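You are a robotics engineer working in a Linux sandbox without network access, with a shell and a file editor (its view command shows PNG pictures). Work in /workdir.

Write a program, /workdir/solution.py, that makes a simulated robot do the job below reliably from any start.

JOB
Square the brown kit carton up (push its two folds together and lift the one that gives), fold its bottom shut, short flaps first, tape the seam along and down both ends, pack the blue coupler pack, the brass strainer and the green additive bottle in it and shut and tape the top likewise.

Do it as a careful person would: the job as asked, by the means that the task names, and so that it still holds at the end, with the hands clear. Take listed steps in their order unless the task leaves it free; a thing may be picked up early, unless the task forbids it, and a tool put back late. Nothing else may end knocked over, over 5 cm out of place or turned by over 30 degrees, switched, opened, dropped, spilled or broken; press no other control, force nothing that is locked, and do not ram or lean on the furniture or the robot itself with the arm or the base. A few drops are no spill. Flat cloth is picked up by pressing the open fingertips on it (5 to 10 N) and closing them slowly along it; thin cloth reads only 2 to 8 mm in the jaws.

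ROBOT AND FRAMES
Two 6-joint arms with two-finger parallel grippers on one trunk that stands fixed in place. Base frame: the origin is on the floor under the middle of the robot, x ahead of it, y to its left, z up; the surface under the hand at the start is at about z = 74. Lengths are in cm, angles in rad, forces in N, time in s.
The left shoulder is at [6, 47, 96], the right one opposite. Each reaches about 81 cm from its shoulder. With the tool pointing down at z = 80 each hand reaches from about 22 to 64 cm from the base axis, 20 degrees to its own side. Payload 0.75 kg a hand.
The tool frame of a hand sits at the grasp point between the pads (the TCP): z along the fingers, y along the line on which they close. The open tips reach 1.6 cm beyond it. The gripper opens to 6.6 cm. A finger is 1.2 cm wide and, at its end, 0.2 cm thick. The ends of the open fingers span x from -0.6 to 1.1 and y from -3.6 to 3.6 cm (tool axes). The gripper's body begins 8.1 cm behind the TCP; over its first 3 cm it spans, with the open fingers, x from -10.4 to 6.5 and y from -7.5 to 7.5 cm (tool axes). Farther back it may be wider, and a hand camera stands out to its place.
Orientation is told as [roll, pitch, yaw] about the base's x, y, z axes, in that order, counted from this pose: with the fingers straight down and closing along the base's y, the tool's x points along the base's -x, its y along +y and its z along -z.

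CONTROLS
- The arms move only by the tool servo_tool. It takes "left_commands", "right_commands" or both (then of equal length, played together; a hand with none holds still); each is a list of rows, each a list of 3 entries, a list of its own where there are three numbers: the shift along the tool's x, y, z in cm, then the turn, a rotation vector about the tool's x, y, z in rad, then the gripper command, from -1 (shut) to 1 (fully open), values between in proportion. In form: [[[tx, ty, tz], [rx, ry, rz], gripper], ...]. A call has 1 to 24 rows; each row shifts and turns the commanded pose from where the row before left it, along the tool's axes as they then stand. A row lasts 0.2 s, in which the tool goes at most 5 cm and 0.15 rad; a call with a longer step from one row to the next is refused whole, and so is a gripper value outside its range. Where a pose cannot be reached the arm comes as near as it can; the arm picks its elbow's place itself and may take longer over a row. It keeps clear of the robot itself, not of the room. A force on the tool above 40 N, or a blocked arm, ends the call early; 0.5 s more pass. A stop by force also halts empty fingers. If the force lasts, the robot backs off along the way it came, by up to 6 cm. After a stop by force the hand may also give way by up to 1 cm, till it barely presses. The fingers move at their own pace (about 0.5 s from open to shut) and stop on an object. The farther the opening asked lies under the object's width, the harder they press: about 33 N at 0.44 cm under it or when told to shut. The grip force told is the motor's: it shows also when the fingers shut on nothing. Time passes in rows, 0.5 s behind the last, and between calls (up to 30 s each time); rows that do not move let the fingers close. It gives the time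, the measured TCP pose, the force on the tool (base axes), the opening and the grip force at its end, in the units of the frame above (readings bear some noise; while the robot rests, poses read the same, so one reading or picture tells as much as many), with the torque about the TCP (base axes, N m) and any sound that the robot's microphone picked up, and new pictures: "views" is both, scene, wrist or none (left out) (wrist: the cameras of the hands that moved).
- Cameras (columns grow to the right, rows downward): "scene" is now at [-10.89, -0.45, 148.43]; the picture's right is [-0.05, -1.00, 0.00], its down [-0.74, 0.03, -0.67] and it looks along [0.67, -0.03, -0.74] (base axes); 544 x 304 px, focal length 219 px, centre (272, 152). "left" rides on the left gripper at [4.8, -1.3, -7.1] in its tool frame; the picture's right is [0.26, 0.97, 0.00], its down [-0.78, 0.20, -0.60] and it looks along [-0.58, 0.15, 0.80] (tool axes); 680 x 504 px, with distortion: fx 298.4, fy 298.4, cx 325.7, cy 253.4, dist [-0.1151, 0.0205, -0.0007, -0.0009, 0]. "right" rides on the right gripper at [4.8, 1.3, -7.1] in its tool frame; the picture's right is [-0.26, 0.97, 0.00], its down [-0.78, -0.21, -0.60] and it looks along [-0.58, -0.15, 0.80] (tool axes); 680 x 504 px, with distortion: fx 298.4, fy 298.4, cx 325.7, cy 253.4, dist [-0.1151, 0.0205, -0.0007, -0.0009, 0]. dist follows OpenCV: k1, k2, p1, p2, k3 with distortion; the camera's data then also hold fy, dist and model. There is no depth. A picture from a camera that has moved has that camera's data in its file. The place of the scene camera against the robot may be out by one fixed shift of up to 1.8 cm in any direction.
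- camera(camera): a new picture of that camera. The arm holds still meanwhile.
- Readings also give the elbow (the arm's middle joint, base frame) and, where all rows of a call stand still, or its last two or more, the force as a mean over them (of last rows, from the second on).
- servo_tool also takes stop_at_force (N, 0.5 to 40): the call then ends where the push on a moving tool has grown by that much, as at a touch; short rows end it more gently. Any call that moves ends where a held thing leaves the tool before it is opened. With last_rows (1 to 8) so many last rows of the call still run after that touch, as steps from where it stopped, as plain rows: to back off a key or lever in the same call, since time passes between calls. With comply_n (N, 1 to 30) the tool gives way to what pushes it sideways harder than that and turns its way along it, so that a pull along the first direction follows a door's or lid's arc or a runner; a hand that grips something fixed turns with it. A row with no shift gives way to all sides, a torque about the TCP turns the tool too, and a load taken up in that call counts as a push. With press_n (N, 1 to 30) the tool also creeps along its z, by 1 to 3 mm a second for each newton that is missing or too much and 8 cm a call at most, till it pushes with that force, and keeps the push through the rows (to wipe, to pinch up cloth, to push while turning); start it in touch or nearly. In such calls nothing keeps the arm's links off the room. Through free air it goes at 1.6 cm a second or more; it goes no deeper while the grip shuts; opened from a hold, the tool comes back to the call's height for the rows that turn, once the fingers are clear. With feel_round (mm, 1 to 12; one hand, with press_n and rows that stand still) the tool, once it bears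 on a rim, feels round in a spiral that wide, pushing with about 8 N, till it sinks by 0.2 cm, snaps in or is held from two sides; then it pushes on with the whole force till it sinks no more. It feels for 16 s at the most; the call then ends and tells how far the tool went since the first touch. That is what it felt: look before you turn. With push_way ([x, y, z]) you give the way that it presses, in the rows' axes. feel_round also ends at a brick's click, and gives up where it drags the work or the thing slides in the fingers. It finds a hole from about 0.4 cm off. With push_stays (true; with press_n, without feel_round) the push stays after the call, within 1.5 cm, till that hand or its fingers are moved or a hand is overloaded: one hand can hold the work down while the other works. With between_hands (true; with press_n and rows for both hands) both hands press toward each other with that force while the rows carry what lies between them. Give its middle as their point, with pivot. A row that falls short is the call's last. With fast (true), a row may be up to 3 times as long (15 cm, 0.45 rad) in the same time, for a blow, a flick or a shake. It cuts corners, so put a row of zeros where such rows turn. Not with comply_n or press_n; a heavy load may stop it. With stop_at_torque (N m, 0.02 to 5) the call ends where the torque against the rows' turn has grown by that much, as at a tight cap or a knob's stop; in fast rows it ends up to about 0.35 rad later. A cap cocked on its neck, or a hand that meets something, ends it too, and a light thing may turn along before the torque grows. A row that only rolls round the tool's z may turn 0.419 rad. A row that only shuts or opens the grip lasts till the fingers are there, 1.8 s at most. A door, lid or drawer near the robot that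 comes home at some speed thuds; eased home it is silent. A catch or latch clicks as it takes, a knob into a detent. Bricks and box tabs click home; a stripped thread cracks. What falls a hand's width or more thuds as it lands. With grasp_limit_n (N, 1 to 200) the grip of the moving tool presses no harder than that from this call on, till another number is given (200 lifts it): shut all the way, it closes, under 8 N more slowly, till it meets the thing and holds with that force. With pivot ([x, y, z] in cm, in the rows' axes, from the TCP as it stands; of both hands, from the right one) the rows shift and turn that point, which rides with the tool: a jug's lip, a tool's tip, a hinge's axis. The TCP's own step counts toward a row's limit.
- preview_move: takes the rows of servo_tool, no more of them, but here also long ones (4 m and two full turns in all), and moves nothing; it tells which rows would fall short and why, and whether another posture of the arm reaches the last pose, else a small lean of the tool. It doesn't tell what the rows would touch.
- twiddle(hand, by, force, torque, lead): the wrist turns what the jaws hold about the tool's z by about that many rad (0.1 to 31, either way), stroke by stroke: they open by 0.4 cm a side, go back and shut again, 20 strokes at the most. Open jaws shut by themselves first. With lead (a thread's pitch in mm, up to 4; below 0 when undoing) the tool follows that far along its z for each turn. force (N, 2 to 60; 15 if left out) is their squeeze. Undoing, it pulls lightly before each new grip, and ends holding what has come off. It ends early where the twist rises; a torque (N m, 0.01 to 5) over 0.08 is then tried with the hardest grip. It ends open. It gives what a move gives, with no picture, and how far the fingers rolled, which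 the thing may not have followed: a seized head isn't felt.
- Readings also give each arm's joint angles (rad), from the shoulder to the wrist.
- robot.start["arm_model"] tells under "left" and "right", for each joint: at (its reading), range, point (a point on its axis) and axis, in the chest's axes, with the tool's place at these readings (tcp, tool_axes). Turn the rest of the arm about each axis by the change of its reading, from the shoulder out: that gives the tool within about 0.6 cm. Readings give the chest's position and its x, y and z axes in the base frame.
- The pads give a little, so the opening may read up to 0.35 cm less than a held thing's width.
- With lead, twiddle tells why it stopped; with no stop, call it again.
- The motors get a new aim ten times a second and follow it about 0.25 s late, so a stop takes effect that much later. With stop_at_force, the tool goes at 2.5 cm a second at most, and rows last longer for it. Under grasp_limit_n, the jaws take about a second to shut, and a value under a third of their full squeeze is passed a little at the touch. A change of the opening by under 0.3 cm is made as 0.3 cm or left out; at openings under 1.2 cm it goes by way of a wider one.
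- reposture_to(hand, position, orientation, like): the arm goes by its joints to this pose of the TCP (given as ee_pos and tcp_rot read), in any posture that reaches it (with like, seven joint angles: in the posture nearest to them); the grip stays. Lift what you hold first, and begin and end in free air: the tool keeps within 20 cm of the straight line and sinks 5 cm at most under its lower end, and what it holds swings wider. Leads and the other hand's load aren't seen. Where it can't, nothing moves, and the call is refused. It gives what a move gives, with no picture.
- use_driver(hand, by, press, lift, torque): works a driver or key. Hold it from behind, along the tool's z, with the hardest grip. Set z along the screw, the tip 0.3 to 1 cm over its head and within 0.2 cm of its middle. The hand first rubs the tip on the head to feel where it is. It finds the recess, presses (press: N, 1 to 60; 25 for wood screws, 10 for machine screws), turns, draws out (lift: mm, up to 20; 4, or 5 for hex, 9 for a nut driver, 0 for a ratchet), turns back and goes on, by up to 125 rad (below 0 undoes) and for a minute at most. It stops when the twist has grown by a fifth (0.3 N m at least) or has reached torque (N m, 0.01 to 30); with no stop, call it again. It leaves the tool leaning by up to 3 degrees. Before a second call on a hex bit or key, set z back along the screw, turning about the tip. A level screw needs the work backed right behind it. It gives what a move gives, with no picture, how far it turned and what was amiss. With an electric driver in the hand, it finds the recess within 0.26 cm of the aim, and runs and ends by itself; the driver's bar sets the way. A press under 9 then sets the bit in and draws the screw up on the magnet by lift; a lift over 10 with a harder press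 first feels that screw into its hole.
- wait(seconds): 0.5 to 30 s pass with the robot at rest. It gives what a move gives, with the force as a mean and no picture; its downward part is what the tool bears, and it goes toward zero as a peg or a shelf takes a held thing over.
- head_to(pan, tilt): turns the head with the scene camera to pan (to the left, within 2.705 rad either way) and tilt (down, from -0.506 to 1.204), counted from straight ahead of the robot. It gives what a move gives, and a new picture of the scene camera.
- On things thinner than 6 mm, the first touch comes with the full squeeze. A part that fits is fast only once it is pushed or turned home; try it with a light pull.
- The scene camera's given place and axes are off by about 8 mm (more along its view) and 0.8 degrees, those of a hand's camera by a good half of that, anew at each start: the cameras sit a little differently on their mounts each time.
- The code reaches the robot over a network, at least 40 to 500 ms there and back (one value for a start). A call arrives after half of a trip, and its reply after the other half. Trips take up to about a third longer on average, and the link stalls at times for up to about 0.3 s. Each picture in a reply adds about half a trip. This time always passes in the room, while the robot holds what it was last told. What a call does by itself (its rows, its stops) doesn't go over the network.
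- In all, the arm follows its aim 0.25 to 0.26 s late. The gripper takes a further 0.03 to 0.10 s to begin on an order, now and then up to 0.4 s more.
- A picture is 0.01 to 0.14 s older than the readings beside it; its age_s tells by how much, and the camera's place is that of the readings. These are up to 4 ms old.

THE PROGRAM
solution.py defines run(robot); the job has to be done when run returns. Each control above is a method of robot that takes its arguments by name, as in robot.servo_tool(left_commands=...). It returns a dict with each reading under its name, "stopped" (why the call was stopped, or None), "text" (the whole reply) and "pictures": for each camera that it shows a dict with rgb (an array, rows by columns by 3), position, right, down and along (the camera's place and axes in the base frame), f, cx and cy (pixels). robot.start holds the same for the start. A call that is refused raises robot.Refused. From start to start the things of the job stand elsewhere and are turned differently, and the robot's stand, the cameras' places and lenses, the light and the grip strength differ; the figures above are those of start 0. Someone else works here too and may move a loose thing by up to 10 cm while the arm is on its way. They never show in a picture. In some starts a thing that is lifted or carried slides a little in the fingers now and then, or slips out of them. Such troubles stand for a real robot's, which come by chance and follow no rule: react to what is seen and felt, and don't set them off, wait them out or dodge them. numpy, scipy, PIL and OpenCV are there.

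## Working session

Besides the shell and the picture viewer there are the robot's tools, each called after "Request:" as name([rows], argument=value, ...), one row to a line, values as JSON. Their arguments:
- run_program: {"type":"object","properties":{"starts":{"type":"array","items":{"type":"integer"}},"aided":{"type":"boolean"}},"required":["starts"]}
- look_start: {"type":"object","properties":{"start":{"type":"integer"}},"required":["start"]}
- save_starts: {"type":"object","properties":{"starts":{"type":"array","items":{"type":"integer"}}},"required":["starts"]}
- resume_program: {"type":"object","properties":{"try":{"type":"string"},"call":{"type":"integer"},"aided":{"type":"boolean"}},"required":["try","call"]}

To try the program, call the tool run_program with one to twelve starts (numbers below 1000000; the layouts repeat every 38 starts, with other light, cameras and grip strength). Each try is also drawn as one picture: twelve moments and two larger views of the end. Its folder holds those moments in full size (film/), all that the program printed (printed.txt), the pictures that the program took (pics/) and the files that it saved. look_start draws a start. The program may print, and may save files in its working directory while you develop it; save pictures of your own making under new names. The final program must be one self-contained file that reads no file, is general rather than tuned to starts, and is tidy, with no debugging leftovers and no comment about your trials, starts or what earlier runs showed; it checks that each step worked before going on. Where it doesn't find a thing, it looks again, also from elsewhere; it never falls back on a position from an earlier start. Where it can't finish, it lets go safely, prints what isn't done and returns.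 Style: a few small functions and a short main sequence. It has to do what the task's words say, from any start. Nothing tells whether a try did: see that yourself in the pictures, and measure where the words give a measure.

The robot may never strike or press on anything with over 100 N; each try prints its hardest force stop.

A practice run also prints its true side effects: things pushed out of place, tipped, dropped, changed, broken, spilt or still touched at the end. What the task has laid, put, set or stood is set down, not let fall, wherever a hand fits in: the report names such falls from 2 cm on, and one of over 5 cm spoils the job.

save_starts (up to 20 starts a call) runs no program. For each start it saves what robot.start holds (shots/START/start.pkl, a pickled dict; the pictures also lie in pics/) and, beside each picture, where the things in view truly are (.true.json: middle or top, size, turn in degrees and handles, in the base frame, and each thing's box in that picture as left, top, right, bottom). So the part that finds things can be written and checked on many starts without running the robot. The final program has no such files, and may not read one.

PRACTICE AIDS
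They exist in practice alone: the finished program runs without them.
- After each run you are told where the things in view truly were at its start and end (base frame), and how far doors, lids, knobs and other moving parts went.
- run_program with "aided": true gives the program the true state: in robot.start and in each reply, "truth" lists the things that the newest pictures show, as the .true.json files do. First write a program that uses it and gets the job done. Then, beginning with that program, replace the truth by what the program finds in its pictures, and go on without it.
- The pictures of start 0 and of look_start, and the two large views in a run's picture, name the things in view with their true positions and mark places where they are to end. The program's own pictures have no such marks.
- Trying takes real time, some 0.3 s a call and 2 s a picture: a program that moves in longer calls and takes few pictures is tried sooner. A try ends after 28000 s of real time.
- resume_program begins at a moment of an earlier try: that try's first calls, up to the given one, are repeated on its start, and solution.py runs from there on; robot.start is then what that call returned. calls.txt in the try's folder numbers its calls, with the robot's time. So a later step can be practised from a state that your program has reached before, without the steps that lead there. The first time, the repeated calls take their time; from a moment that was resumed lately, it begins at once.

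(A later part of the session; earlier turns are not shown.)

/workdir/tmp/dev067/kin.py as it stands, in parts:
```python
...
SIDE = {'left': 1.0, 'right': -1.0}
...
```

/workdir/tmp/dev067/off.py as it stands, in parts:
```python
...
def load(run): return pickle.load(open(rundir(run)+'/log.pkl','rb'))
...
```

Request:
run_program(starts=[54,60,63,55,73], aided=true)

```text
start 54: the program ran to its end; ended at 462 s after 245 calls; force stops 3, the hardest at 41 N; side effects: none; picture: runs/069_start54/film.png
truly, at the start (base frame, cm): brown kit carton middle [50.2, -11.0, 74.2], turned -88.0 degrees; blue coupler pack middle [35.2, 5.9, 75.7], turned -16.0 degrees; brown kit carton inside top [45.3, -11.1, 81.8], turned -88.0 degrees; brass strainer middle [51.6, 32.6, 75.2], turned -65.0 degrees; green additive bottle middle [57.0, 24.4, 77.9], turned -177.0 degrees; brown kit carton left bottom flap middle [41.1, -7.8, 74.8], turned to 0.0 degrees (shut 90.0, open 0.0); brown kit carton front bottom flap middle [40.8, -11.3, 74.2], turned to 0.0 degrees (shut 90.0, open 0.0); brown kit carton back bottom flap middle [41.4, -26.3, 75.1], turned to 0.0 degrees (shut 90.0, open 0.0); brown kit carton left wall middle [50.1, -7.5, 74.8], turned to 2.0 degrees (shut 90.0, open 0.0); brown kit carton back wall middle [50.7, -25.9, 75.1], turned to 178.0 degrees (shut 90.0, open 0.0)
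truly, at the end (base frame, cm): brown kit carton middle [38.4, 5.0, 74.2], turned -85.0 degrees; blue coupler pack middle [34.1, 37.0, 75.7], turned -88.0 degrees; brown kit carton inside top [33.4, 4.5, 81.8], turned -85.0 degrees; brass strainer middle [56.2, 37.2, 75.2], turned 2.0 degrees; green additive bottle middle [45.0, 37.3, 77.9], turned -180.0 degrees; red tape gun middle [47.1, -46.1, 76.9], turned 8.0 degrees; brown kit carton right wall middle [40.0, -13.5, 74.4], turned to 2.0 degrees (shut 90.0, open 0.0)
truly, parts that move: brown kit carton left bottom flap turns from 90 (shut) to 0 (open) degrees: 0 at the start, 0 to 0 on the way, -0 at the end; brown kit carton front bottom flap turns from 90 (shut) to 0 (open) degrees: 0 at the start, 0 to 0.4 on the way, 0.4 at the end; brown kit carton back bottom flap turns from 90 (shut) to 0 (open) degrees: 0 at the start, 0 to 0 on the way, 0 at the end; brown kit carton left wall turns from 90 (shut) to 0 (open) degrees: 2 at the start, 2 to 2 on the way, 2 at the end; brown kit carton back wall turns from 90 (shut) to 0 (open) degrees: 178 at the start, 178 to 178 on the way, 178 at the end; brown kit carton back top flap turns from 90 (shut) to 0 (open) degrees: 0 at the start, 0 to 0.1 on the way, 0.1 at the end; brown kit carton right bottom flap turns from 90 (shut) to 0 (open) degrees: -0 at the start, -0 to 0.3 on the way, 0.3 at the end; brown kit carton front top flap turns from 90 (shut) to 0 (open) degrees: 0 at the start, 0 to 0.6 on the way, 0.6 at the end
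[1@11] [2@71] Trouble: the carton is not seen as it should be.
  at 104 ['square_up:1109']
Trouble: the carton is not seen as it should be.
  at 142 ['square_up:1109']
[3@182] Trouble: the carton is not seen as it should be.
  at 198 ['stand_up:1144']
  STOP 210 row 4 (left hand): the force on the tool passed its limit at 41 N (the readings are from after the stop)
Trouble: an arm was stopped on its way.
  at 212 ['stand_up:1142', 'carry_between:1118']
  MSG 218 the right wrist leant on something, up to 4 N 
  STOP 223 row 4 (left hand): the force on the tool passed its limit at 40 N (the readings are from after the stop)
Trouble: an arm was stopped on its way.
  at 225 ['stand_up:1142', 'carry_between:1118']
  STOP 236 row 4 (left hand): the force on the tool passed its limit at 40 N (the readings are from after the stop)
Trouble: an arm was stopped on its way.
  at 238 ['stand_up:1142', 'carry_between:1118']
GAVE UP

start 60: the program ran to its end; ended at 1077 s after 472 calls; force stops 0; side effects: none; picture: runs/069_start60/film.png
truly, at the start (base frame, cm): brown kit carton middle [33.0, -0.4, 74.2], turned -83.0 degrees; blue coupler pack middle [57.0, 26.9, 75.7], turned -142.0 degrees; brown kit carton inside top [28.0, -1.0, 81.8], turned -83.0 degrees; brass strainer middle [35.5, 17.8, 75.2], turned 127.0 degrees; green additive bottle middle [49.9, 9.3, 77.9], turned 59.0 degrees; brown kit carton left bottom flap middle [23.6, 2.0, 74.8], turned to 0.0 degrees (shut 90.0, open 0.0); brown kit carton left wall middle [32.6, 3.1, 74.8], turned to 2.0 degrees (shut 90.0, open 0.0); brown kit carton front bottom flap middle [23.6, -1.5, 74.2], turned to 0.0 degrees (shut 90.0, open 0.0); brown kit carton back bottom flap middle [25.4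, -16.4, 75.1], turned to 0.0 degrees (shut 90.0, open 0.0); brown kit carton back wall middle [34.7, -15.3, 75.1], turned to 178.0 degrees (shut 90.0, open 0.0); brown kit carton left top flap middle [41.5, 4.1, 74.8], turned to 0.0 degrees (shut 90.0, open 0.0); brown kit carton front top flap middle [42.3, 0.6, 74.2], turned to 0.0 degrees (shut 90.0, open 0.0); brown kit carton back top flap middle [44.0, -14.3, 75.1], turned to 0.0 degrees (shut 90.0, open 0.0)
truly, at the end (base frame, cm): brown kit carton middle [34.0, -12.2, 79.7], turned 151.0 degrees; blue coupler pack middle [40.8, -9.0, 76.4], turned -117.0 degrees; brown kit carton inside top [37.7, -5.5, 74.8], turned 151.0 degrees; brass strainer middle [32.3, -6.5, 75.8], turned 153.0 degrees; green additive bottle middle [37.1, -2.6, 78.3], turned -117.0 degrees; red tape gun middle [40.3, -43.7, 76.9], turned 6.0 degrees; brown kit carton front top flap middle [35.8, -8.8, 85.3], turned to 90.3 degrees (shut 90.0, open 0.0); brown kit carton left top flap middle [43.8, -9.0, 84.7], turned to 93.9 degrees (shut 90.0, open 0.0); brown kit carton left wall middle [47.2, -10.7, 79.7], turned to 87.5 degrees (shut 90.0, open 0.0)
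truly, parts that move: brown kit carton left bottom flap turns from 90 (shut) to 0 (open) degrees: 0 at the start, 0 to 161.6 on the way, 89.7 at the end; brown kit carton left wall turns from 90 (shut) to 0 (open) degrees: 2 at the start, 2 to 135 on the way, 87.5 at the end; brown kit carton front bottom flap turns from 90 (shut) to 0 (open) degrees: 0 at the start, -0.7 to 90.4 on the way, 90 at the end; brown kit carton back bottom flap turns from 90 (shut) to 0 (open) degrees: 0 at the start, 0 to 90.4 on the way, 90 at the end; brown kit carton back wall turns from 90 (shut) to 0 (open) degrees: 178 at the start, 45 to 178 on the way, 92.5 at the end; brown kit carton left top flap turns from 90 (shut) to 0 (open) degrees: 0 at the start, 0 to 162.6 on the way, 93.9 at the end; brown kit carton front top flap turns from 90 (shut) to 0 (open) degrees: 0 at the start, -99.9 to 90.4 on the way, 90.3 at the end; brown kit carton back top flap turns from 90 (shut) to 0 (open) degrees: 0 at the start, -92.9 to 90.4 on the way, 90.4 at the end
[1@11] [2@67] [3@99] [4@116]   STOP 125 row 2 (right hand): the held thing left the tool
  STOP 127 ft hand): the held thing left the tool
  STOP 129 row 2 (left hand): the held thing left the tool
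  STOP 130 ft hand): the held thing left the tool
  STOP 134 row 2 (left hand): the held thing left the tool
[5@202] [6@220] [7@229] [8@301]   STOP 310 row 4 (left hand): the held thing left the tool
Trouble: the tape was not cut.
  at 373 ['shut:1499', 'tape:1459']
Trouble: the tape does not cover the seam and both ends.
  at 455 []
[end@472]
[-0.33  0.   -3.3 ] [ 0.    0.    0.    0.    0.    0.    0.    0.    0.    0.   -0.25  0.    0.    0.    0.  ] [1.25 1.   1.  ] [-0.65  0.   -3.78] [nan nan nan nan nan nan nan nan nan nan  0.  0. nan nan nan] [1.25 1.25  nan] [-0.37  0.   -3.57] [ 0.    0.    0.    0.    0.    0.    0.    0.    0.    0.    0.   -0.25  0.    0.    0.  ] [1.25 1.25  nan] [ 0.    0.    0.    0.    0.    0.    0.    0.    0.    0.    0.   -0.25  0.    0.    0.  ] [1.25 1.   1.  ]

start 63: the program ran to its end; ended at 923 s after 398 calls; force stops 0; side effects: none; picture: runs/069_start63/film.png
truly, at the start (base frame, cm): brown kit carton middle [36.5, -5.2, 74.2], turned -101.0 degrees; blue coupler pack middle [46.4, 22.4, 75.7], turned -160.0 degrees; brown kit carton inside top [31.6, -4.3, 81.8], turned -101.0 degrees; brass strainer middle [38.9, 12.9, 75.2], turned -139.0 degrees; green additive bottle middle [29.2, 19.5, 77.9], turned -165.0 degrees; brown kit carton back wall middle [33.7, -20.0, 75.1], turned to 178.0 degrees (shut 90.0, open 0.0); brown kit carton back top flap middle [42.9, -21.7, 75.1], turned to 0.0 degrees (shut 90.0, open 0.0); brown kit carton front top flap middle [45.7, -7.0, 74.2], turned to 0.0 degrees (shut 90.0, open 0.0); brown kit carton back bottom flap middle [24.5, -18.2, 75.1], turned to 0.0 degrees (shut 90.0, open 0.0); brown kit carton left wall middle [37.2, -1.8, 74.8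], turned to 2.0 degrees (shut 90.0, open 0.0); brown kit carton left top flap middle [46.0, -3.5, 74.8], turned to 0.0 degrees (shut 90.0, open 0.0); brown kit carton front bottom flap middle [27.3, -3.5, 74.2], turned to 0.0 degrees (shut 90.0, open 0.0); brown kit carton left bottom flap middle [28.3, -0.1, 74.8], turned to 0.0 degrees (shut 90.0, open 0.0); leaflet middle [69.0, -15.2, 87.3], turned -90.0 degrees; red tape gun middle [41.4, -43.8, 76.9], turned 5.0 degrees
truly, at the end (base frame, cm): brown kit carton middle [34.8, -12.7, 79.7], turned 152.0 degrees; blue coupler pack middle [41.4, -8.8, 76.4], turned -117.0 degrees; brown kit carton inside top [38.4, -5.9, 74.8], turned 152.0 degrees; brass strainer middle [32.9, -6.4, 75.8], turned 152.0 degrees; green additive bottle middle [38.5, -2.0, 78.2], turned -118.0 degrees; red tape gun middle [41.6, -43.6, 76.9], turned 5.0 degrees; brown kit carton front top flap middle [36.6, -9.3, 85.3], turned to 90.3 degrees (shut 90.0, open 0.0); brown kit carton left top flap middle [44.6, -9.3, 84.8], turned to 91.6 degrees (shut 90.0, open 0.0); brown kit carton left wall middle [48.0, -11.0, 79.7], turned to 87.4 degrees (shut 90.0, open 0.0)
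truly, parts that move: brown kit carton back wall turns from 90 (shut) to 0 (open) degrees: 178 at the start, 45 to 178 on the way, 92.6 at the end; brown kit carton back top flap turns from 90 (shut) to 0 (open) degrees: 0 at the start, -97.9 to 90.5 on the way, 90.5 at the end; brown kit carton front top flap turns from 90 (shut) to 0 (open) degrees: 0 at the start, -102.5 to 90.4 on the way, 90.3 at the end; brown kit carton back bottom flap turns from 90 (shut) to 0 (open) degrees: 0 at the start, 0 to 90.5 on the way, 90 at the end; brown kit carton left wall turns from 90 (shut) to 0 (open) degrees: 2 at the start, 2 to 135 on the way, 87.4 at the end; brown kit carton left top flap turns from 90 (shut) to 0 (open) degrees: 0 at the start, 0 to 159.8 on the way, 91.6 at the end; brown kit carton front bottom flap turns from 90 (shut) to 0 (open) degrees: 0 at the start, 0 to 90.4 on the way, 90 at the end; brown kit carton left bottom flap turns from 90 (shut) to 0 (open) degrees: 0 at the start, 0 to 164.5 on the way, 89.7 at the end
[1@11] [2@66] [3@100] [4@117]   STOP 126 row 1 (left hand): the held thing left the tool
  STOP 127 ft hand): the held thing left the tool
  STOP 128 ght hand): the held thing left the tool
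[5@196] [6@214] [7@223]   STOP 278 row 9 (left hand): the held thing left the tool
Trouble: the green additive bottle slipped out of the hand.
  at 280 ['pack:1284']
[8@315]   STOP 324 row 2 (left hand): the held thing left the tool
  STOP 327 row 1 (left hand): the held thing left the tool
  STOP 328 ft hand): the held thing left the tool
  STOP 329 ft hand): the held thing left the tool
  STOP 333 row 1 (left hand): the held thing left the tool
[end@398]
[ 0.03  0.   -2.25] [ 0.    0.    0.    0.    0.    0.    0.    0.   -0.25 -0.25 -0.25  0.    0.    0.25  0.  ] [0. 0. 0.] [ 0.22  0.   -2.77] [ 0.    0.    0.    0.    0.    0.    0.    0.    0.    0.    0.   -0.25  0.    0.    0.  ] [0.25 0.25 0.25]

start 55: the program ran to its end; ended at 880 s after 371 calls; force stops 0; side effects: none; picture: runs/069_start55/film.png
truly, at the start (base frame, cm): brown kit carton middle [50.9, -18.9, 74.2], turned -68.0 degrees; blue coupler pack middle [49.8, 19.0, 75.7], turned 82.0 degrees; brown kit carton inside top [46.3, -20.8, 81.8], turned -68.0 degrees; brass strainer middle [44.6, 0.1, 75.2], turned -58.0 degrees; green additive bottle middle [32.7, -7.4, 77.9], turned -50.0 degrees; brown kit carton back bottom flap middle [47.8, -36.3, 75.1], turned to 0.0 degrees (shut 90.0, open 0.0); brown kit carton front bottom flap middle [42.2, -22.4, 74.2], turned to 0.0 degrees (shut 90.0, open 0.0); brown kit carton left bottom flap middle [41.2, -19.0, 74.8], turned to 0.0 degrees (shut 90.0, open 0.0); brown kit carton back wall middle [56.5, -32.8, 75.1], turned to 178.0 degrees (shut 90.0, open 0.0); brown kit carton left wall middle [49.6, -15.6, 74.8], turned to 2.0 degrees (shut 90.0, open 0.0); brown kit carton left top flap middle [57.9, -12.3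, 74.8], turned to 0.0 degrees (shut 90.0, open 0.0); brown kit carton back top flap middle [65.2, -29.3, 75.1], turned to 0.0 degrees (shut 90.0, open 0.0); brown kit carton front top flap middle [59.6, -15.4, 74.2], turned to 0.0 degrees (shut 90.0, open 0.0); red tape gun middle [46.4, -63.8, 76.9], turned 5.0 degrees; leaflet middle [79.1, -20.2, 87.3], turned -76.0 degrees
truly, at the end (base frame, cm): brown kit carton middle [34.5, -12.3, 79.7], turned 152.0 degrees; blue coupler pack middle [41.8, -8.6, 76.4], turned 62.0 degrees; brown kit carton inside top [38.1, -5.6, 74.8], turned 152.0 degrees; brass strainer middle [33.3, -6.7, 75.8], turned -33.0 degrees; green additive bottle middle [38.0, -2.5, 78.2], turned 63.0 degrees; red tape gun middle [46.4, -64.8, 76.9], turned 7.0 degrees; brown kit carton front top flap middle [36.3, -9.0, 85.3], turned to 90.5 degrees (shut 90.0, open 0.0); brown kit carton left top flap middle [44.3, -9.1, 84.2], turned to 100.2 degrees (shut 90.0, open 0.0); brown kit carton left wall middle [47.7, -10.7, 79.7], turned to 87.4 degrees (shut 90.0, open 0.0)
truly, parts that move: brown kit carton back bottom flap turns from 90 (shut) to 0 (open) degrees: 0 at the start, 0 to 90.6 on the way, 90 at the end; brown kit carton front bottom flap turns from 90 (shut) to 0 (open) degrees: 0 at the start, 0 to 90.5 on the way, 90 at the end; brown kit carton left bottom flap turns from 90 (shut) to 0 (open) degrees: 0 at the start, 0 to 168.1 on the way, 89.7 at the end; brown kit carton back wall turns from 90 (shut) to 0 (open) degrees: 178 at the start, 45 to 178 on the way, 92.6 at the end; brown kit carton left wall turns from 90 (shut) to 0 (open) degrees: 2 at the start, 2 to 135 on the way, 87.4 at the end; brown kit carton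 left top flap turns from 90 (shut) to 0 (open) degrees: 0 at the start, 0 to 167.3 on the way, 100.2 at the end; brown kit carton back top flap turns from 90 (shut) to 0 (open) degrees: 0 at the start, -94.8 to 90.5 on the way, 90.4 at the end; brown kit carton front top flap turns from 90 (shut) to 0 (open) degrees: 0 at the start, -101.7 to 90.6 on the way, 90.5 at the end
[1@11] [2@65] [3@99] [4@116]   STOP 125 row 1 (left hand): the held thing left the tool
[5@195] [6@213] [7@222] [8@291]   STOP 300 row 2 (right hand): the held thing left the tool
  STOP 303 row 1 (right hand): the held thing left the tool
[end@371]
[-0.51  0.   -2.29] [0.   0.   0.   0.   0.   0.   0.   0.   0.   0.   0.   0.   0.25 0.25 0.  ] [0.5  0.25 0.25] [-0.51  0.   -2.29] [0. 0. 0. 0. 0. 0. 0. 0. 0. 0. 0. 0. 0. 0. 0.] [0.5 0.5 0.5]

start 73: the program ran to its end; ended at 802 s after 383 calls; force stops 0; side effects: none; picture: runs/069_start73/film.png
truly, at the start (base frame, cm): blue coupler pack middle [32.9, 17.3, 75.7], turned -6.0 degrees; brown kit carton inside top [39.8, -8.1, 81.8], turned -115.0 degrees; brass strainer middle [58.5, 21.3, 75.2], turned -94.0 degrees; green additive bottle middle [57.1, 13.8, 77.9], turned -160.0 degrees; brown kit carton front bottom flap middle [35.8, -6.3, 74.2], turned to 0.0 degrees (shut 90.0, open 0.0); brown kit carton left bottom flap middle [37.7, -3.3, 74.8], turned to 0.0 degrees (shut 90.0, open 0.0); brown kit carton back bottom flap middle [29.4, -19.8, 75.1], turned to 0.0 degrees (shut 90.0, open 0.0); brown kit carton left wall middle [45.8, -7.1, 74.8], turned to 2.0 degrees (shut 90.0, open 0.0); brown kit carton back wall middle [37.9, -23.8, 75.1], turned to 178.0 degrees (shut 90.0, open 0.0); brown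 kit carton left top flap middle [53.9, -10.9, 74.8], turned to 0.0 degrees (shut 90.0, open 0.0); brown kit carton front top flap middle [52.8, -14.2, 74.2], turned to 0.0 degrees (shut 90.0, open 0.0); brown kit carton back top flap middle [46.4, -27.8, 75.1], turned to 0.0 degrees (shut 90.0, open 0.0)
truly, at the end (base frame, cm): brown kit carton middle [34.7, -12.9, 79.7], turned 153.0 degrees; blue coupler pack middle [41.8, -9.0, 76.4], turned -117.0 degrees; brown kit carton inside top [38.3, -6.1, 74.8], turned 153.0 degrees; brass strainer middle [33.3, -7.1, 75.8], turned -21.0 degrees; green additive bottle middle [37.9, -2.8, 78.2], turned -123.0 degrees; red tape gun middle [41.5, -48.9, 76.9], turned 7.0 degrees; brown kit carton front top flap middle [36.5, -9.5, 85.3], turned to 90.5 degrees (shut 90.0, open 0.0); brown kit carton left top flap middle [44.5, -9.5, 84.4], turned to 97.8 degrees (shut 90.0, open 0.0); brown kit carton left wall middle [47.9, -11.0, 79.7], turned to 87.5 degrees (shut 90.0, open 0.0)
truly, parts that move: brown kit carton front bottom flap turns from 90 (shut) to 0 (open) degrees: 0 at the start, 0 to 90.5 on the way, 90 at the end; brown kit carton left bottom flap turns from 90 (shut) to 0 (open) degrees: 0 at the start, 0 to 161.3 on the way, 89.7 at the end; brown kit carton back bottom flap turns from 90 (shut) to 0 (open) degrees: 0 at the start, 0 to 90.5 on the way, 90 at the end; brown kit carton left wall turns from 90 (shut) to 0 (open) degrees: 2 at the start, 2 to 135 on the way, 87.5 at the end; brown kit carton back wall turns from 90 (shut) to 0 (open) degrees: 178 at the start, 45 to 178 on the way, 92.5 at the end; brown kit carton left top flap turns from 90 (shut) to 0 (open) degrees: 0 at the start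, 0 to 161.4 on the way, 97.8 at the end; brown kit carton front top flap turns from 90 (shut) to 0 (open) degrees: 0 at the start, -100.1 to 90.5 on the way, 90.5 at the end; brown kit carton back top flap turns from 90 (shut) to 0 (open) degrees: 0 at the start, -95.5 to 90.4 on the way, 90.4 at the end
[1@11] Trouble: the blue coupler pack has been moved.
  at 16 ['make_room:1020']
[2@82] [3@116] [4@133]   STOP 142 row 4 (right hand): the held thing left the tool
[5@214] [6@232] [7@241] [8@303]   STOP 312 row 4 (left hand): the held thing left the tool
  STOP 313 ft hand): the held thing left the tool
  STOP 314 ft hand): the held thing left the tool
  STOP 315 row 1 (left hand): the held thing left the tool
[end@383]
[ 0.18  0.   -2.88] [0.   0.   0.   0.   0.   0.   0.   0.   0.   0.   0.   0.   0.   0.25 0.25] [0. 0. 0.] [-0.27  0.   -2.26] [0.   0.   0.   0.   0.   0.   0.   0.   0.   0.   0.   0.   0.25 0.   0.  ] [0.25 0.25 0.25]
```

View /workdir/runs/069_start54/film.png

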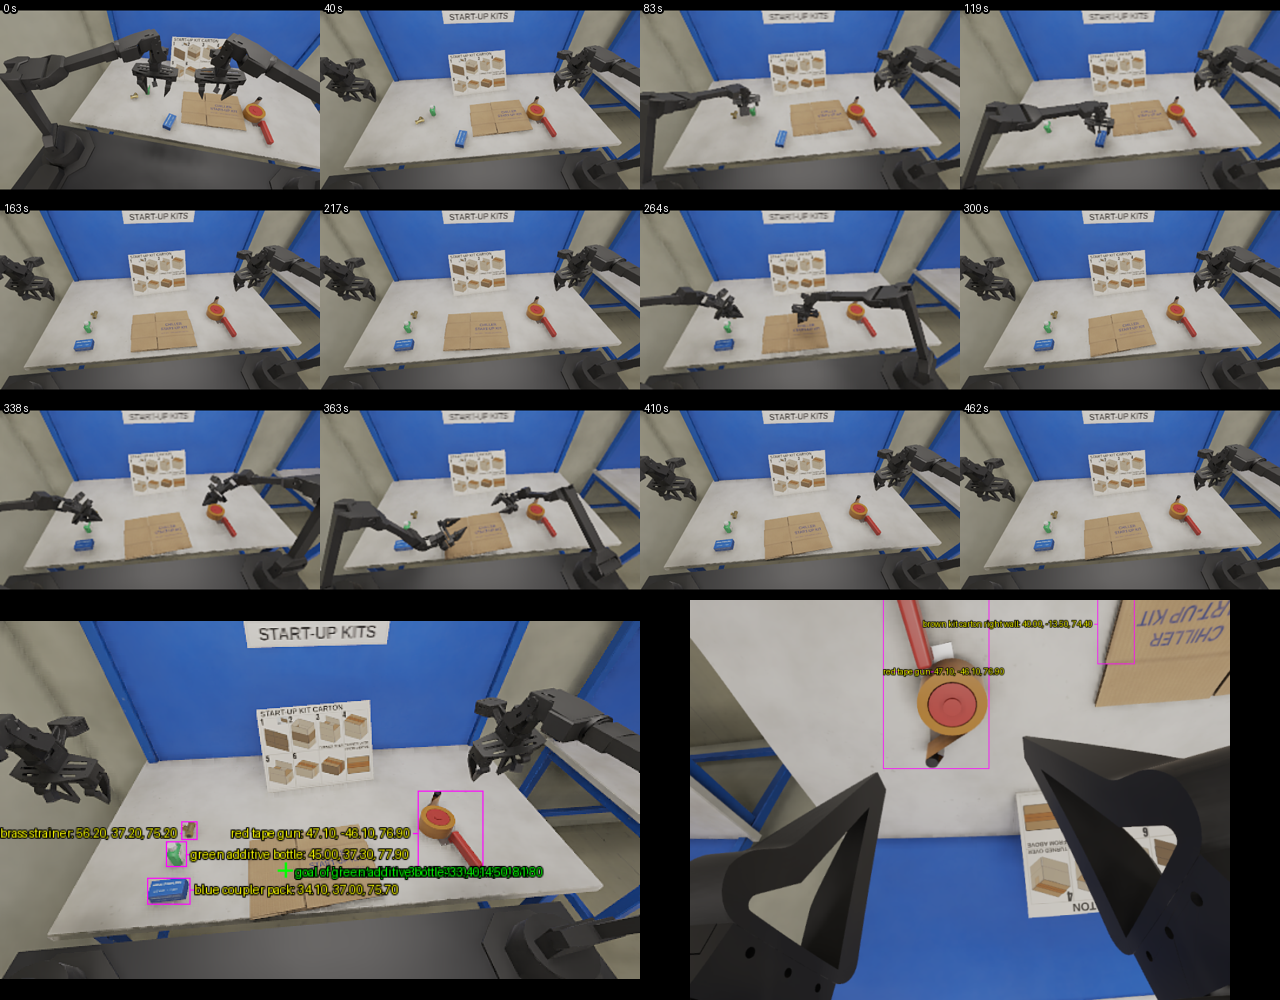

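```bash
cd /workdir && cat dev/off.py dev/fl.py dev/notes.py; python3 dev/notes.py 69.54 60 245
```

```text
# offline helpers
import os; os.environ["OPENBLAS_NUM_THREADS"]="1"
import pickle,json,sys,time,glob
for _f in open('/workdir/dev/BASE').read().split(): exec(open(f'/workdir/dev/{_f}.py').read())
np.set_printoptions(suppress=True,linewidth=200,precision=2)
def rundir(run):
    n,_,s=str(run).partition('.'); return sorted(glob.glob(f'/workdir/runs/{int(n):03d}_start{s or "*"}'))[0]
def load(run): return pickle.load(open(rundir(run)+'/log.pkl','rb'))
def qq(r,h): return np.delete(np.array(r[h+'_joint angles']),2)
def allviews(L,only=None):
    out=[]; last=None
    cal=[e['rig']['cal'] for e in L if e.get('rig')][-1]
    for i,e in enumerate(L):
        r=e['r']
        if 'left_joint angles' in r: last=r
        if only is not None and e.get('n',i) not in only: continue
        for n,p in r.get('pictures',{}).items():
            v=View(n,p,qq(last,n) if n in SIDE else None).correct(cal); v.i=i; v.n=e.get('n',i); v.truth={t['name'].replace('brown kit carton ',''):t for t in r.get('truth',[])}; v.reply=last; v.rig=e.get('rig'); out.append(v)
    return out
def dots(im,P,col,r=1):
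    for p in P:
        if np.isfinite(p).all() and abs(p).max()<3000: cv2.circle(im,(int(round(p[0]*16)),int(round(p[1]*16))),r*16,col,-1,cv2.LINE_AA,4)
def wire(im,v,frames,halves,col=(0,255,255)):
    for T,h in zip(frames,halves):
        for a,s,t in itertools.product(range(3),(-1,1),(-1,1)):
            p=np.roll([0,s,t],a)*h+np.linspace(-h[a],h[a],8)[:,None]*np.eye(3)[a]
            w=carry(T,p)
            if ((w-v.pose[:3,3])@v.pose[:3,2]>2).all(): cv2.polylines(im,[(v.pixels(w)*16).astype(np.int32)],False,col,1,cv2.LINE_AA,4)
def sheet(ims,cols,sc=1,out='/workdir/tmp/a.png'):
    H=max(i.shape[0] for i in ims);W=max(i.shape[1] for i in ims)
    ims=[np.pad(i,((0,H-i.shape[0]),(0,W-i.shape[1]),(0,0))) for i in ims]
    while len(ims)%cols: ims.append(ims[0]*0)
    cv2.imwrite(out,cv2.resize(np.vstack([np.hstack(ims[i:i+cols]) for i in range(0,len(ims),cols)]),None,fx=sc,fy=sc,interpolation=cv2.INTER_AREA))
def bgr(v): return v.rgb[:,:,::-1].copy()
grav=own_weight
def rows_of(L,n,h):
    """true tool frames and joints commanded in call n"""
    i=[k for k,e in enumerate(L) if e.get('n')==n][0]; e=L[i]; A=e['rig']['aim'][h]; q=e['rig']['goal'][h]; out=[]
    for r in e['kw'].get(h+'_commands',[])[::-1]:
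        p=inverse(h,A,q); q=q if p is None else p; out.append((true_pose(h,q,e['rig']['cal'][h]),q)); A=A@inv(nudge(np.r_[r[0],r[1]]))
    return out[::-1]
def at(L,n): return [e for e in L if e.get('n')==n][0]
def truth(e): return {t['name'].replace('brown kit carton ',''):t for t in e['r'].get('truth',[])}
def crop(v,p,w,size=420):
    u=v.pixels(p); im=cv2.resize(cv2.getRectSubPix(bgr(v),(w,w),tuple(u)),(size,size),interpolation=cv2.INTER_CUBIC); cv2.putText(im,'%s%s'%(v.n,v.name[0]),(3,18),0,.6,(0,255,255),2); return im
def gun_truth(g,G0):
    """true gun frame from its truth entry, starting from a guess"""
    from scipy.optimize import least_squares
    c=np.array(g['centre'],float); h=np.array(g['handles'][0])-c
    def res(w):
        R=turn(w,1)@G0[:3,:3]; lev=np.hypot(*R[:2,0])
        return np.r_[R@[-9.35,-1.65,0]-h,10*lev*wrap(np.arctan2(R[1,0],R[0,0])-np.radians(g['yaw'])),10*(np.arccos(np.clip(R[2,2],-1,1))-np.radians(g['tilt'])),.05*w]
    r=least_squares(res,np.zeros(3)+1e-3); return frame(c+[.5,0,0],turn(r.x,1)@G0[:3,:3])
# fl.py run a b: per call tips in believed carton frame, lag, width, force, flaps
exec(open('/workdir/dev/off.py').read())
L=load(sys.argv[1]); f=lambda v:','.join('%.1f'%x for x in v)
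for e in L[1:]:
    r=e['r']; st=e['rig']
    if not int(sys.argv[2])<=e['n']<=int(sys.argv[3]) or e['name']!='servo_tool': continue
    U=on_table(*st['carton'][:3]); o=[]; t=truth(e); end='bottom' if st['shape']=='upended' else 'top'
    for h in SIDE:
        c=st['cal'][h]; p=carry(inv(U)@true_pose(h,qq(r,h),c),TIP); g=carry(inv(U)@true_pose(h,st['goal'][h],c),TIP)
        o.append('|%s e%s w%.2f g%.0f F%s'%(f(p),f(p-g),r[h+'_grip_width'],r[h+'_grasp_force'],','.join('%.0f'%x for x in U[:3,:3].T@r[h+'_wrist_force'])))
    i=t.get('inside'); print(e['n'],*o,'|',*[k[0]+'%.0f'%v['now'] for k,v in sorted(t.items()) if end in k],f(i['top'])+' %.0f'%i['yaw'] if i else '','STOP' if r['stopped'] else '')
exec(open('/workdir/dev/off.py').read())
L=load(sys.argv[1]); a,b=int(sys.argv[2]),int(sys.argv[3])
for n,k,s in L[0]['notes']:
    if a<=n<=b: t=truth(at(L,n)).get('brown kit carton',{}); print(n,s,'true',t.get('centre'),t.get('yaw'))
73 tube 0.74 [ 50.45 -11.83] [-90.   3.] true [50.2, -11.0, 74.2] -88.0
73 tube 0.74 [ 50.45 -11.83] [-90.   3.] true [50.2, -11.0, 74.2] -88.0
74 tube 0.70 [ 50.43 -11.86] [-89.   3.] true [50.2, -11.0, 74.2] -88.0
82 tube 0.30 [41.74 -8.03] [-93.   3.] true [41.4, 1.1, 74.2] -90.0
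82 tube 0.71 [41.66  0.34] [-92.   3.] true [41.4, 1.1, 74.2] -90.0
83 tube 0.74 [41.67  0.3 ] [-92.   3.] true [41.4, 1.1, 74.2] -90.0
85 tube 0.81 [41.59  0.35] [-92.   5.] true [41.4, 1.1, 74.2] -90.0
104 tube 0.34 [42.23  3.2 ] [-94.  77.] true [42.0, 4.6, 74.2] -93.0
104 tube 0.34 [42.23  3.2 ] [-94.  77.] true [42.0, 4.6, 74.2] -93.0
112 tube 0.85 [42.2   3.67] [-95.   6.] true [42.0, 4.6, 74.2] -93.0
112 tube 0.84 [42.21  3.65] [-94.   5.] true [42.0, 4.6, 74.2] -93.0
112 tube 0.61 [37.91  3.85] [-93.  23.] true [42.0, 4.6, 74.2] -93.0
112 tube 0.35 [42.23  3.18] [-94.  77.] true [42.0, 4.6, 74.2] -93.0
114 tube 0.22 [41.91 -7.78] [-96.   2.] true [42.0, 4.6, 74.2] -93.0
114 tube 0.65 [42.33  3.92] [-94.   3.] true [42.0, 4.6, 74.2] -93.0
115 tube 0.68 [42.3   3.71] [-94.   3.] true [42.0, 4.6, 74.2] -93.0
123 tube 0.30 [41.33 -8.13] [-90.   3.] true [40.6, 2.1, 74.2] -87.0
123 tube 0.75 [40.87  1.42] [-89.   3.] true [40.6, 2.1, 74.2] -87.0
124 tube 0.75 [40.89  1.4 ] [-89.   3.] true [40.6, 2.1, 74.2] -87.0
126 tube 0.86 [40.75  1.41] [-89.   5.] true [40.6, 2.1, 74.2] -87.0
142 tube 0.33 [41.16  4.43] [-91.  78.] true [40.9, 5.8, 74.2] -90.0
142 tube 0.33 [41.16  4.43] [-91.  78.] true [40.9, 5.8, 74.2] -90.0
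150 tube 0.75 [41.08  4.82] [-92.   6.] true [40.9, 5.8, 74.2] -90.0
150 tube 0.78 [41.09  4.83] [-92.   6.] true [40.9, 5.8, 74.2] -90.0
150 tube 0.66 [36.85  4.9 ] [-91.  23.] true [40.9, 5.8, 74.2] -90.0
150 tube 0.33 [41.16  4.42] [-91.  78.] true [40.9, 5.8, 74.2] -90.0
152 tube 0.18 [41.1  -8.46] [-92.   2.] true [40.9, 5.8, 74.2] -90.0
152 tube 0.69 [41.22  5.11] [-92.   3.] true [40.9, 5.8, 74.2] -90.0
153 tube 0.65 [41.23  5.13] [-92.   3.] true [40.9, 5.8, 74.2] -90.0
161 tube 0.26 [41.01 -8.51] [-86.   2.] true [39.7, 2.4, 74.2] -84.0
161 tube 0.71 [39.97  1.8 ] [-86.   3.] true [39.7, 2.4, 74.2] -84.0
162 tube 0.76 [40.03  1.81] [-86.   3.] true [39.7, 2.4, 74.2] -84.0
164 tube 0.79 [39.93  1.77] [-86.   5.] true [39.7, 2.4, 74.2] -84.0
181 tube 0.54 [27.47 -4.68] [-86.  81.] true [38.4, 5.0, 74.2] -85.0
181 tube 0.55 [26.72  2.9 ] [-84.  79.] true [38.4, 5.0, 74.2] -85.0
184 tube 0.58 [26.72  2.89] [-84.  79.] true [38.4, 5.0, 74.2] -85.0
184 tube 0.58 [26.72  2.89] [-84.  79.] true [38.4, 5.0, 74.2] -85.0
198 upended 0.17 [33.26  1.58] [-83.   0.   0.   0.   0.] true [38.4, 5.0, 74.2] -85.0
198 upended 0.43 [23.35 -3.86] [-85.   0.   0.   1.  -0.] true [38.4, 5.0, 74.2] -85.0
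207 tube 0.85 [38.37  4.28] [-87.   6.] true [38.4, 5.0, 74.2] -85.0
207 tube 0.84 [38.21  4.3 ] [-86.   7.] true [38.4, 5.0, 74.2] -85.0
207 tube 0.68 [32.96  3.64] [-86.  31.] true [38.4, 5.0, 74.2] -85.0
207 tube 0.58 [26.72  2.88] [-84.  79.] true [38.4, 5.0, 74.2] -85.0
207 upended 0.13 [33.31  1.74] [-84.   0.   0.   0.   0.] true [38.4, 5.0, 74.2] -85.0
207 upended 0.22 [33.55  0.53] [-86.  90.   8.  90.   0.] true [38.4, 5.0, 74.2] -85.0
207 upended 0.58 [29.48  0.27] [-84.  90.  48.  90.  42.] true [38.4, 5.0, 74.2] -85.0
207 upended 0.57 [29.51  0.38] [-84.  90.  90.  90.  90.] true [38.4, 5.0, 74.2] -85.0
209 tube 0.83 [38.45  4.26] [-87.   6.] true [38.4, 5.0, 74.2] -85.0
220 tube 0.83 [38.34  4.3 ] [-86.   6.] true [38.4, 5.0, 74.2] -85.0
220 tube 0.80 [38.23  4.31] [-86.   7.] true [38.4, 5.0, 74.2] -85.0
220 tube 0.54 [38.27  4.29] [-85.  25.] true [38.4, 5.0, 74.2] -85.0
220 tube 0.60 [26.71  2.87] [-84.  79.] true [38.4, 5.0, 74.2] -85.0
220 upended 0.16 [33.32  0.85] [-84.  11.   0.   0.   0.] true [38.4, 5.0, 74.2] -85.0
220 upended 0.19 [33.55  0.59] [-86.  90.   7.  90.   0.] true [38.4, 5.0, 74.2] -85.0
220 upended 0.58 [29.47  0.23] [-84.  90.  50.  90.  42.] true [38.4, 5.0, 74.2] -85.0
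220 upended 0.57 [29.5   0.38] [-84.  90.  90.  90.  90.] true [38.4, 5.0, 74.2] -85.0
222 tube 0.90 [38.45  4.29] [-87.   6.] true [38.4, 5.0, 74.2] -85.0
233 tube 0.84 [38.37  4.27] [-86.   6.] true [38.4, 5.0, 74.2] -85.0
233 tube 0.85 [38.05  4.34] [-86.   7.] true [38.4, 5.0, 74.2] -85.0
233 tube 0.57 [38.29  4.3 ] [-85.  24.] true [38.4, 5.0, 74.2] -85.0
233 tube 0.57 [26.7   2.87] [-84.  79.] true [38.4, 5.0, 74.2] -85.0
233 upended 0.25 [26.14 -1.91] [-108.    4.    8.   -5.    0.] true [38.4, 5.0, 74.2] -85.0
233 upended 0.19 [33.47  0.63] [-85.  90.   6.  90.   0.] true [38.4, 5.0, 74.2] -85.0
233 upended 0.60 [29.47  0.28] [-84.  90.  50.  90.  42.] true [38.4, 5.0, 74.2] -85.0
233 upended 0.57 [29.51  0.4 ] [-84.  90.  90.  90.  89.] true [38.4, 5.0, 74.2] -85.0
235 tube 0.88 [38.39  4.28] [-87.   6.] true [38.4, 5.0, 74.2] -85.0
```

```bash
cd /workdir && python3 dev/fl.py 69.54 85 98; echo; python3 dev/fl.py 69.54 127 135; echo; python3 dev/fl.py 69.55 79 92; python3 - <<'E'
exec(open('/workdir/dev/off.py').read())
for s in (54,55,60,63,73):
    L=load('69.%d'%s); c=L[-1]['rig']['cal']; print(s,c['scene'][:3],np.degrees(c['scene'][3:]))
    for h in SIDE: print('   ',c[h][:3],np.degrees(c[h][3:12]).round(1),c[h][12]*1000)
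E
```

```text
86 |-12.0,0.3,1.6 e-0.1,0.3,0.4 w0.00 g18 F-1,-2,2 |27.3,-0.1,1.0 e-0.0,-0.1,-0.2 w0.00 g26 F0,-2,2 | b0 f0 l0 r0 36.4,1.1,81.8 -90 
87 |-12.0,0.4,0.1 e-0.1,0.4,0.4 w0.00 g18 F-2,-2,1 |27.1,0.2,0.1 e-0.2,0.2,0.4 w0.00 g26 F4,-7,11 | b0 f0 l0 r0 36.4,1.1,81.8 -90 
88 |-12.0,0.4,0.2 e-0.1,0.4,0.5 w0.00 g18 F-2,-1,2 |27.3,-0.4,0.6 e-0.0,-0.4,-0.1 w0.00 g26 F-0,2,-2 | b0 f0 l0 r0 36.4,1.1,81.8 -90 
89 |-12.0,0.4,0.2 e-0.1,0.4,0.5 w0.00 g18 F-1,-1,2 |27.3,-0.1,0.8 e-0.0,-0.1,0.1 w0.00 g26 F-0,-1,-3 | b0 f0 l0 r0 36.4,1.1,81.8 -90 
90 |-11.9,0.4,0.2 e0.0,0.4,0.5 w0.00 g18 F-1,-1,0 |27.3,0.1,0.8 e0.0,0.1,0.1 w0.00 g26 F-0,3,-2 | b0 f0 l0 r0 36.4,1.1,81.8 -90 
91 |-11.9,0.4,0.2 e0.0,0.4,0.5 w0.00 g18 F-1,-1,1 |27.3,0.1,0.8 e0.0,0.1,0.1 w0.00 g26 F0,1,-2 | b0 f0 l0 r0 36.4,1.1,81.8 -90 
92 |-11.9,0.4,0.2 e0.0,0.4,0.5 w0.00 g18 F-1,-1,1 |25.2,0.1,0.8 e0.1,0.1,0.1 w0.00 g26 F2,-3,2 | b0 f0 l0 r0 36.6,2.2,81.9 -90 
93 |-8.7,-1.6,1.3 e3.0,-1.6,1.0 w0.00 g18 F0,1,-3 |22.7,-0.7,1.2 e-2.4,-0.7,0.5 w0.00 g26 F2,-3,1 | b0 f0 l0 r0 36.9,4.8,81.9 -92 
94 |-8.6,-1.7,1.3 e3.1,-1.7,1.0 w0.00 g18 F-0,-0,-2 |22.6,-1.3,2.5 e-2.5,-1.3,0.7 w0.00 g26 F-1,3,-3 | b0 f0 l0 r0 37.0,4.9,81.8 -93 
95 |-8.6,-1.2,1.7 e2.7,-1.2,1.3 w0.00 g18 F1,2,-1 |23.0,-0.8,4.6 e-2.0,-0.8,0.7 w0.00 g26 F-1,4,-2 | b0 f0 l0 r0 37.0,4.9,81.8 -93 
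96 |-9.8,-0.7,1.5 e1.6,-0.7,1.0 w0.00 g18 F2,1,0 |22.9,-0.7,7.0 e-1.2,-0.7,0.4 w0.00 g26 F-1,3,-2 | b0 f0 l0 r0 37.0,4.9,81.8 -93 
97 |-10.7,-0.3,1.2 e0.9,-0.3,0.8 w0.00 g18 F1,3,0 |21.5,-0.4,10.1 e-0.5,-0.4,0.2 w0.00 g26 F0,-1,2 | b0 f0 l0 r0 37.0,4.9,81.8 -93 
98 |-9.7,-0.1,1.6 e0.4,-0.1,0.5 w0.00 g18 F-2,-3,2 |19.1,-0.2,13.2 e-0.3,-0.2,0.1 w0.00 g25 F0,1,-2 | b0 f0 l0 r0 37.0,4.9,81.8 -93 

127 |-11.9,-0.0,1.4 e0.0,-0.0,0.2 w0.00 g26 F-2,-1,3 |27.3,-0.1,1.3 e0.0,-0.1,0.1 w0.00 g26 F1,-3,1 | b0 f0 l0 r0 35.7,1.9,81.8 -87 
128 |-11.8,0.0,-0.2 e0.1,0.0,0.1 w0.00 g25 F-1,-2,2 |27.2,0.2,0.1 e-0.1,0.2,0.4 w0.00 g26 F3,-5,10 | b0 f0 l0 r0 35.7,1.9,81.8 -87 
129 |-11.8,0.0,-0.2 e0.1,0.0,0.1 w0.00 g26 F-1,-2,2 |27.3,-0.0,0.7 e-0.0,-0.0,0.0 w0.00 g26 F-0,3,-3 | b0 f0 l0 r0 35.7,1.9,81.8 -87 
130 |-11.8,0.3,-0.1 e0.1,0.3,0.2 w0.00 g26 F-6,-3,6 |25.9,0.4,0.6 e0.6,0.4,-0.1 w0.00 g26 F8,-4,2 | b0 f0 l0 r0 35.8,2.3,81.8 -88 
131 |-8.9,-1.3,0.9 e2.7,-1.3,0.9 w0.00 g26 F-0,-1,-2 |22.6,-0.8,1.2 e-2.7,-0.8,0.5 w0.00 g26 F0,0,0 | b0 f0 l0 r0 35.9,5.8,81.8 -90 
132 |-8.9,-1.3,0.9 e2.7,-1.3,0.9 w0.00 g26 F-0,0,-2 |22.5,-1.5,2.5 e-2.7,-1.5,0.8 w0.00 g26 F-1,2,-2 | b0 f0 l0 r0 35.9,5.8,81.8 -90 
133 |-8.8,-1.0,1.5 e2.4,-1.0,1.1 w0.00 g26 F2,1,-2 |23.1,-1.2,4.5 e-2.1,-1.2,0.6 w0.00 g26 F-1,3,-3 | b0 f0 l0 r0 35.9,5.8,81.8 -90 
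134 |-9.8,-0.5,1.3 e1.5,-0.5,0.9 w0.00 g26 F2,2,-2 |22.9,-0.8,7.1 e-1.3,-0.8,0.5 w0.00 g26 F-1,3,-2 | b0 f0 l0 r0 35.9,5.8,81.8 -90 
135 |-10.7,-0.4,1.0 e0.8,-0.4,0.5 w0.00 g26 F2,2,-2 |21.5,-0.6,10.1 e-0.6,-0.6,0.3 w0.00 g26 F-0,1,1 | b0 f0 l0 r0 35.9,5.8,81.8 -90 

80 |-11.7,-0.0,1.4 e0.2,-0.0,0.2 w0.00 g25 F-2,-3,1 |27.2,0.1,1.1 e-0.1,0.1,-0.1 w0.00 g24 F1,-3,2 | b0 f0 l-0 37.0,-0.3,81.8 -90 
81 |-11.6,-0.1,0.0 e0.3,-0.1,0.3 w0.00 g24 F-3,-4,5 |27.1,0.2,0.1 e-0.2,0.2,0.4 w0.00 g24 F3,-5,10 | b0 f0 l-0 37.0,-0.3,81.8 -90 
82 |-11.6,-0.0,0.1 e0.3,-0.0,0.4 w0.00 g24 F-4,-5,5 |27.2,-0.2,0.6 e-0.1,-0.2,-0.1 w0.00 g24 F-1,3,-4 | b0 f0 l-0 37.0,-0.3,81.8 -90 
83 |-11.6,-0.0,0.1 e0.3,-0.0,0.4 w0.00 g24 F-2,-4,4 |27.5,-0.0,0.6 e0.2,-0.0,-0.0 w0.00 g24 F-0,-2,-3 | b0 f0 l-0 37.0,-0.3,81.8 -90 
84 |-11.6,-0.0,0.0 e0.3,-0.0,0.3 w0.00 g24 F-3,-3,4 |27.3,0.1,0.8 e0.0,0.1,0.1 w0.00 g24 F0,1,-3 | b0 f0 l-0 37.0,-0.3,81.8 -90 
85 |-11.6,-0.0,0.0 e0.3,-0.0,0.3 w0.00 g24 F-2,-2,3 |27.3,0.1,0.8 e-0.0,0.1,0.1 w0.00 g24 F-1,3,-3 | b0 f0 l-0 37.0,-0.3,81.8 -90 
86 |-11.5,0.1,0.1 e0.4,0.1,0.4 w0.00 g24 F-3,-3,4 |25.7,0.1,0.7 e0.2,0.1,-0.0 w0.00 g24 F2,-3,2 | b0 f0 l-0 37.0,-0.1,81.8 -90 
87 |-11.5,0.1,0.1 e-0.1,0.1,-0.0 w0.00 g26 F-29,-2,-0 |25.5,0.4,0.7 e0.1,0.4,0.0 w0.00 g24 F28,-3,1 | b0 f0 l-0 37.1,-0.1,81.9 -90 
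88 |-11.5,0.2,0.2 e-0.1,0.2,0.1 w0.00 g25 F-29,-2,-2 |25.6,0.1,1.9 e0.2,0.1,0.1 w0.00 g24 F27,4,-2 | b0 f0 l-0 37.0,0.2,82.3 -90 
89 |-11.1,0.2,0.5 e-0.2,0.2,0.0 w0.00 g26 F-23,3,-3 |25.4,0.1,4.2 e0.1,0.1,0.3 w0.00 g24 F23,4,1 | b-0 f0 l-0 37.1,-0.5,82.1 -90 
90 |-11.1,-0.1,0.4 e0.0,-0.1,-0.0 w0.00 g26 F-13,4,-4 |24.3,0.2,7.0 e-0.1,0.2,0.5 w0.00 g24 F13,3,2 | b-0 f0 l-0 36.9,-0.6,82.0 -90 
91 |-11.2,-0.2,0.5 e0.2,-0.2,0.0 w0.00 g24 F-3,4,-4 |22.4,-0.2,9.9 e0.1,-0.2,0.1 w0.00 g24 F6,-1,2 | b-0 f0 l-0 36.6,-0.5,82.0 -90 
92 |-9.7,-0.3,1.1 e0.1,-0.3,0.1 w0.00 g24 F-5,-3,0 |19.7,-0.1,13.4 e0.1,-0.1,0.2 w0.00 g24 F2,-1,-0 | b-0 f0 l-0 36.7,-2.3,82.4 -90 
54 [ 0.09  0.21 -0.76] [ 0.28 -0.    0.52]
    [-0.15 -0.1   0.03] [ 0.4  0.5  0.2 -0.3  1.1 -0.9  1.3 -1.5 -5.6] 0.41798423689615505
    [-0.08  0.16 -0.55] [ 0.4 -0.4  0.2  0.   0.2 -0.2 -3.  -0.2 -4.8] 0.2267995160133166
55 [-0.78 -0.7  -0.9 ] [ 0.29  0.56 -0.22]
    [-0.15 -0.04 -0.65] [ 0.4  0.2 -0.4 -0.3 -0.4  0.1  0.8 -0.6 -0. ] 0.4421874148570051
    [ 0.54 -0.11 -0.31] [ 0.2 -0.2  0.7 -1.3 -0.5  0.4  3.3 -0.3 -1.8] -0.03233693583848225
60 [-0.63  0.52 -0.  ] [-0.21 -0.44  0.55]
    [ 0.12 -0.19  0.14] [ 0.5  0.1 -0.6 -0.4  0.4 -0.4  0.5 -0.7  1.5] 0.4014172242208203
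    [-0.22  0.02  0.59] [ 0.6  0.1  0.3  0.7  0.6 -0.4 -0.  -2.4 -3.4] 0.015190266401971481
63 [-1.32  0.73  0.52] [-0.09 -0.27  0.32]
    [-0.2   0.06  0.48] [-0.2  0.8 -0.7 -0.8  0.   0.2  2.   0.2  3. ] -0.48117813416993716
    [0.36 0.08 0.36] [ 0.3 -0.5  0.3  0.4  0.   0.  -0.2 -0.2 -2. ] 0.1807973846432787
73 [0.49 0.19 0.51] [ 0.17  0.12 -0.29]
    [0.11 0.23 0.55] [ 0.3  0.8 -0.3 -1.   0.2 -0.5  2.2  2.2 -0.2] -0.18646898624115732
    [-0.1   0.11  0.41] [ 0.4 -0.3 -0.2 -0.9 -0.5  0.4  3.1 -0.9  3.3] 0.5544725006878275
```

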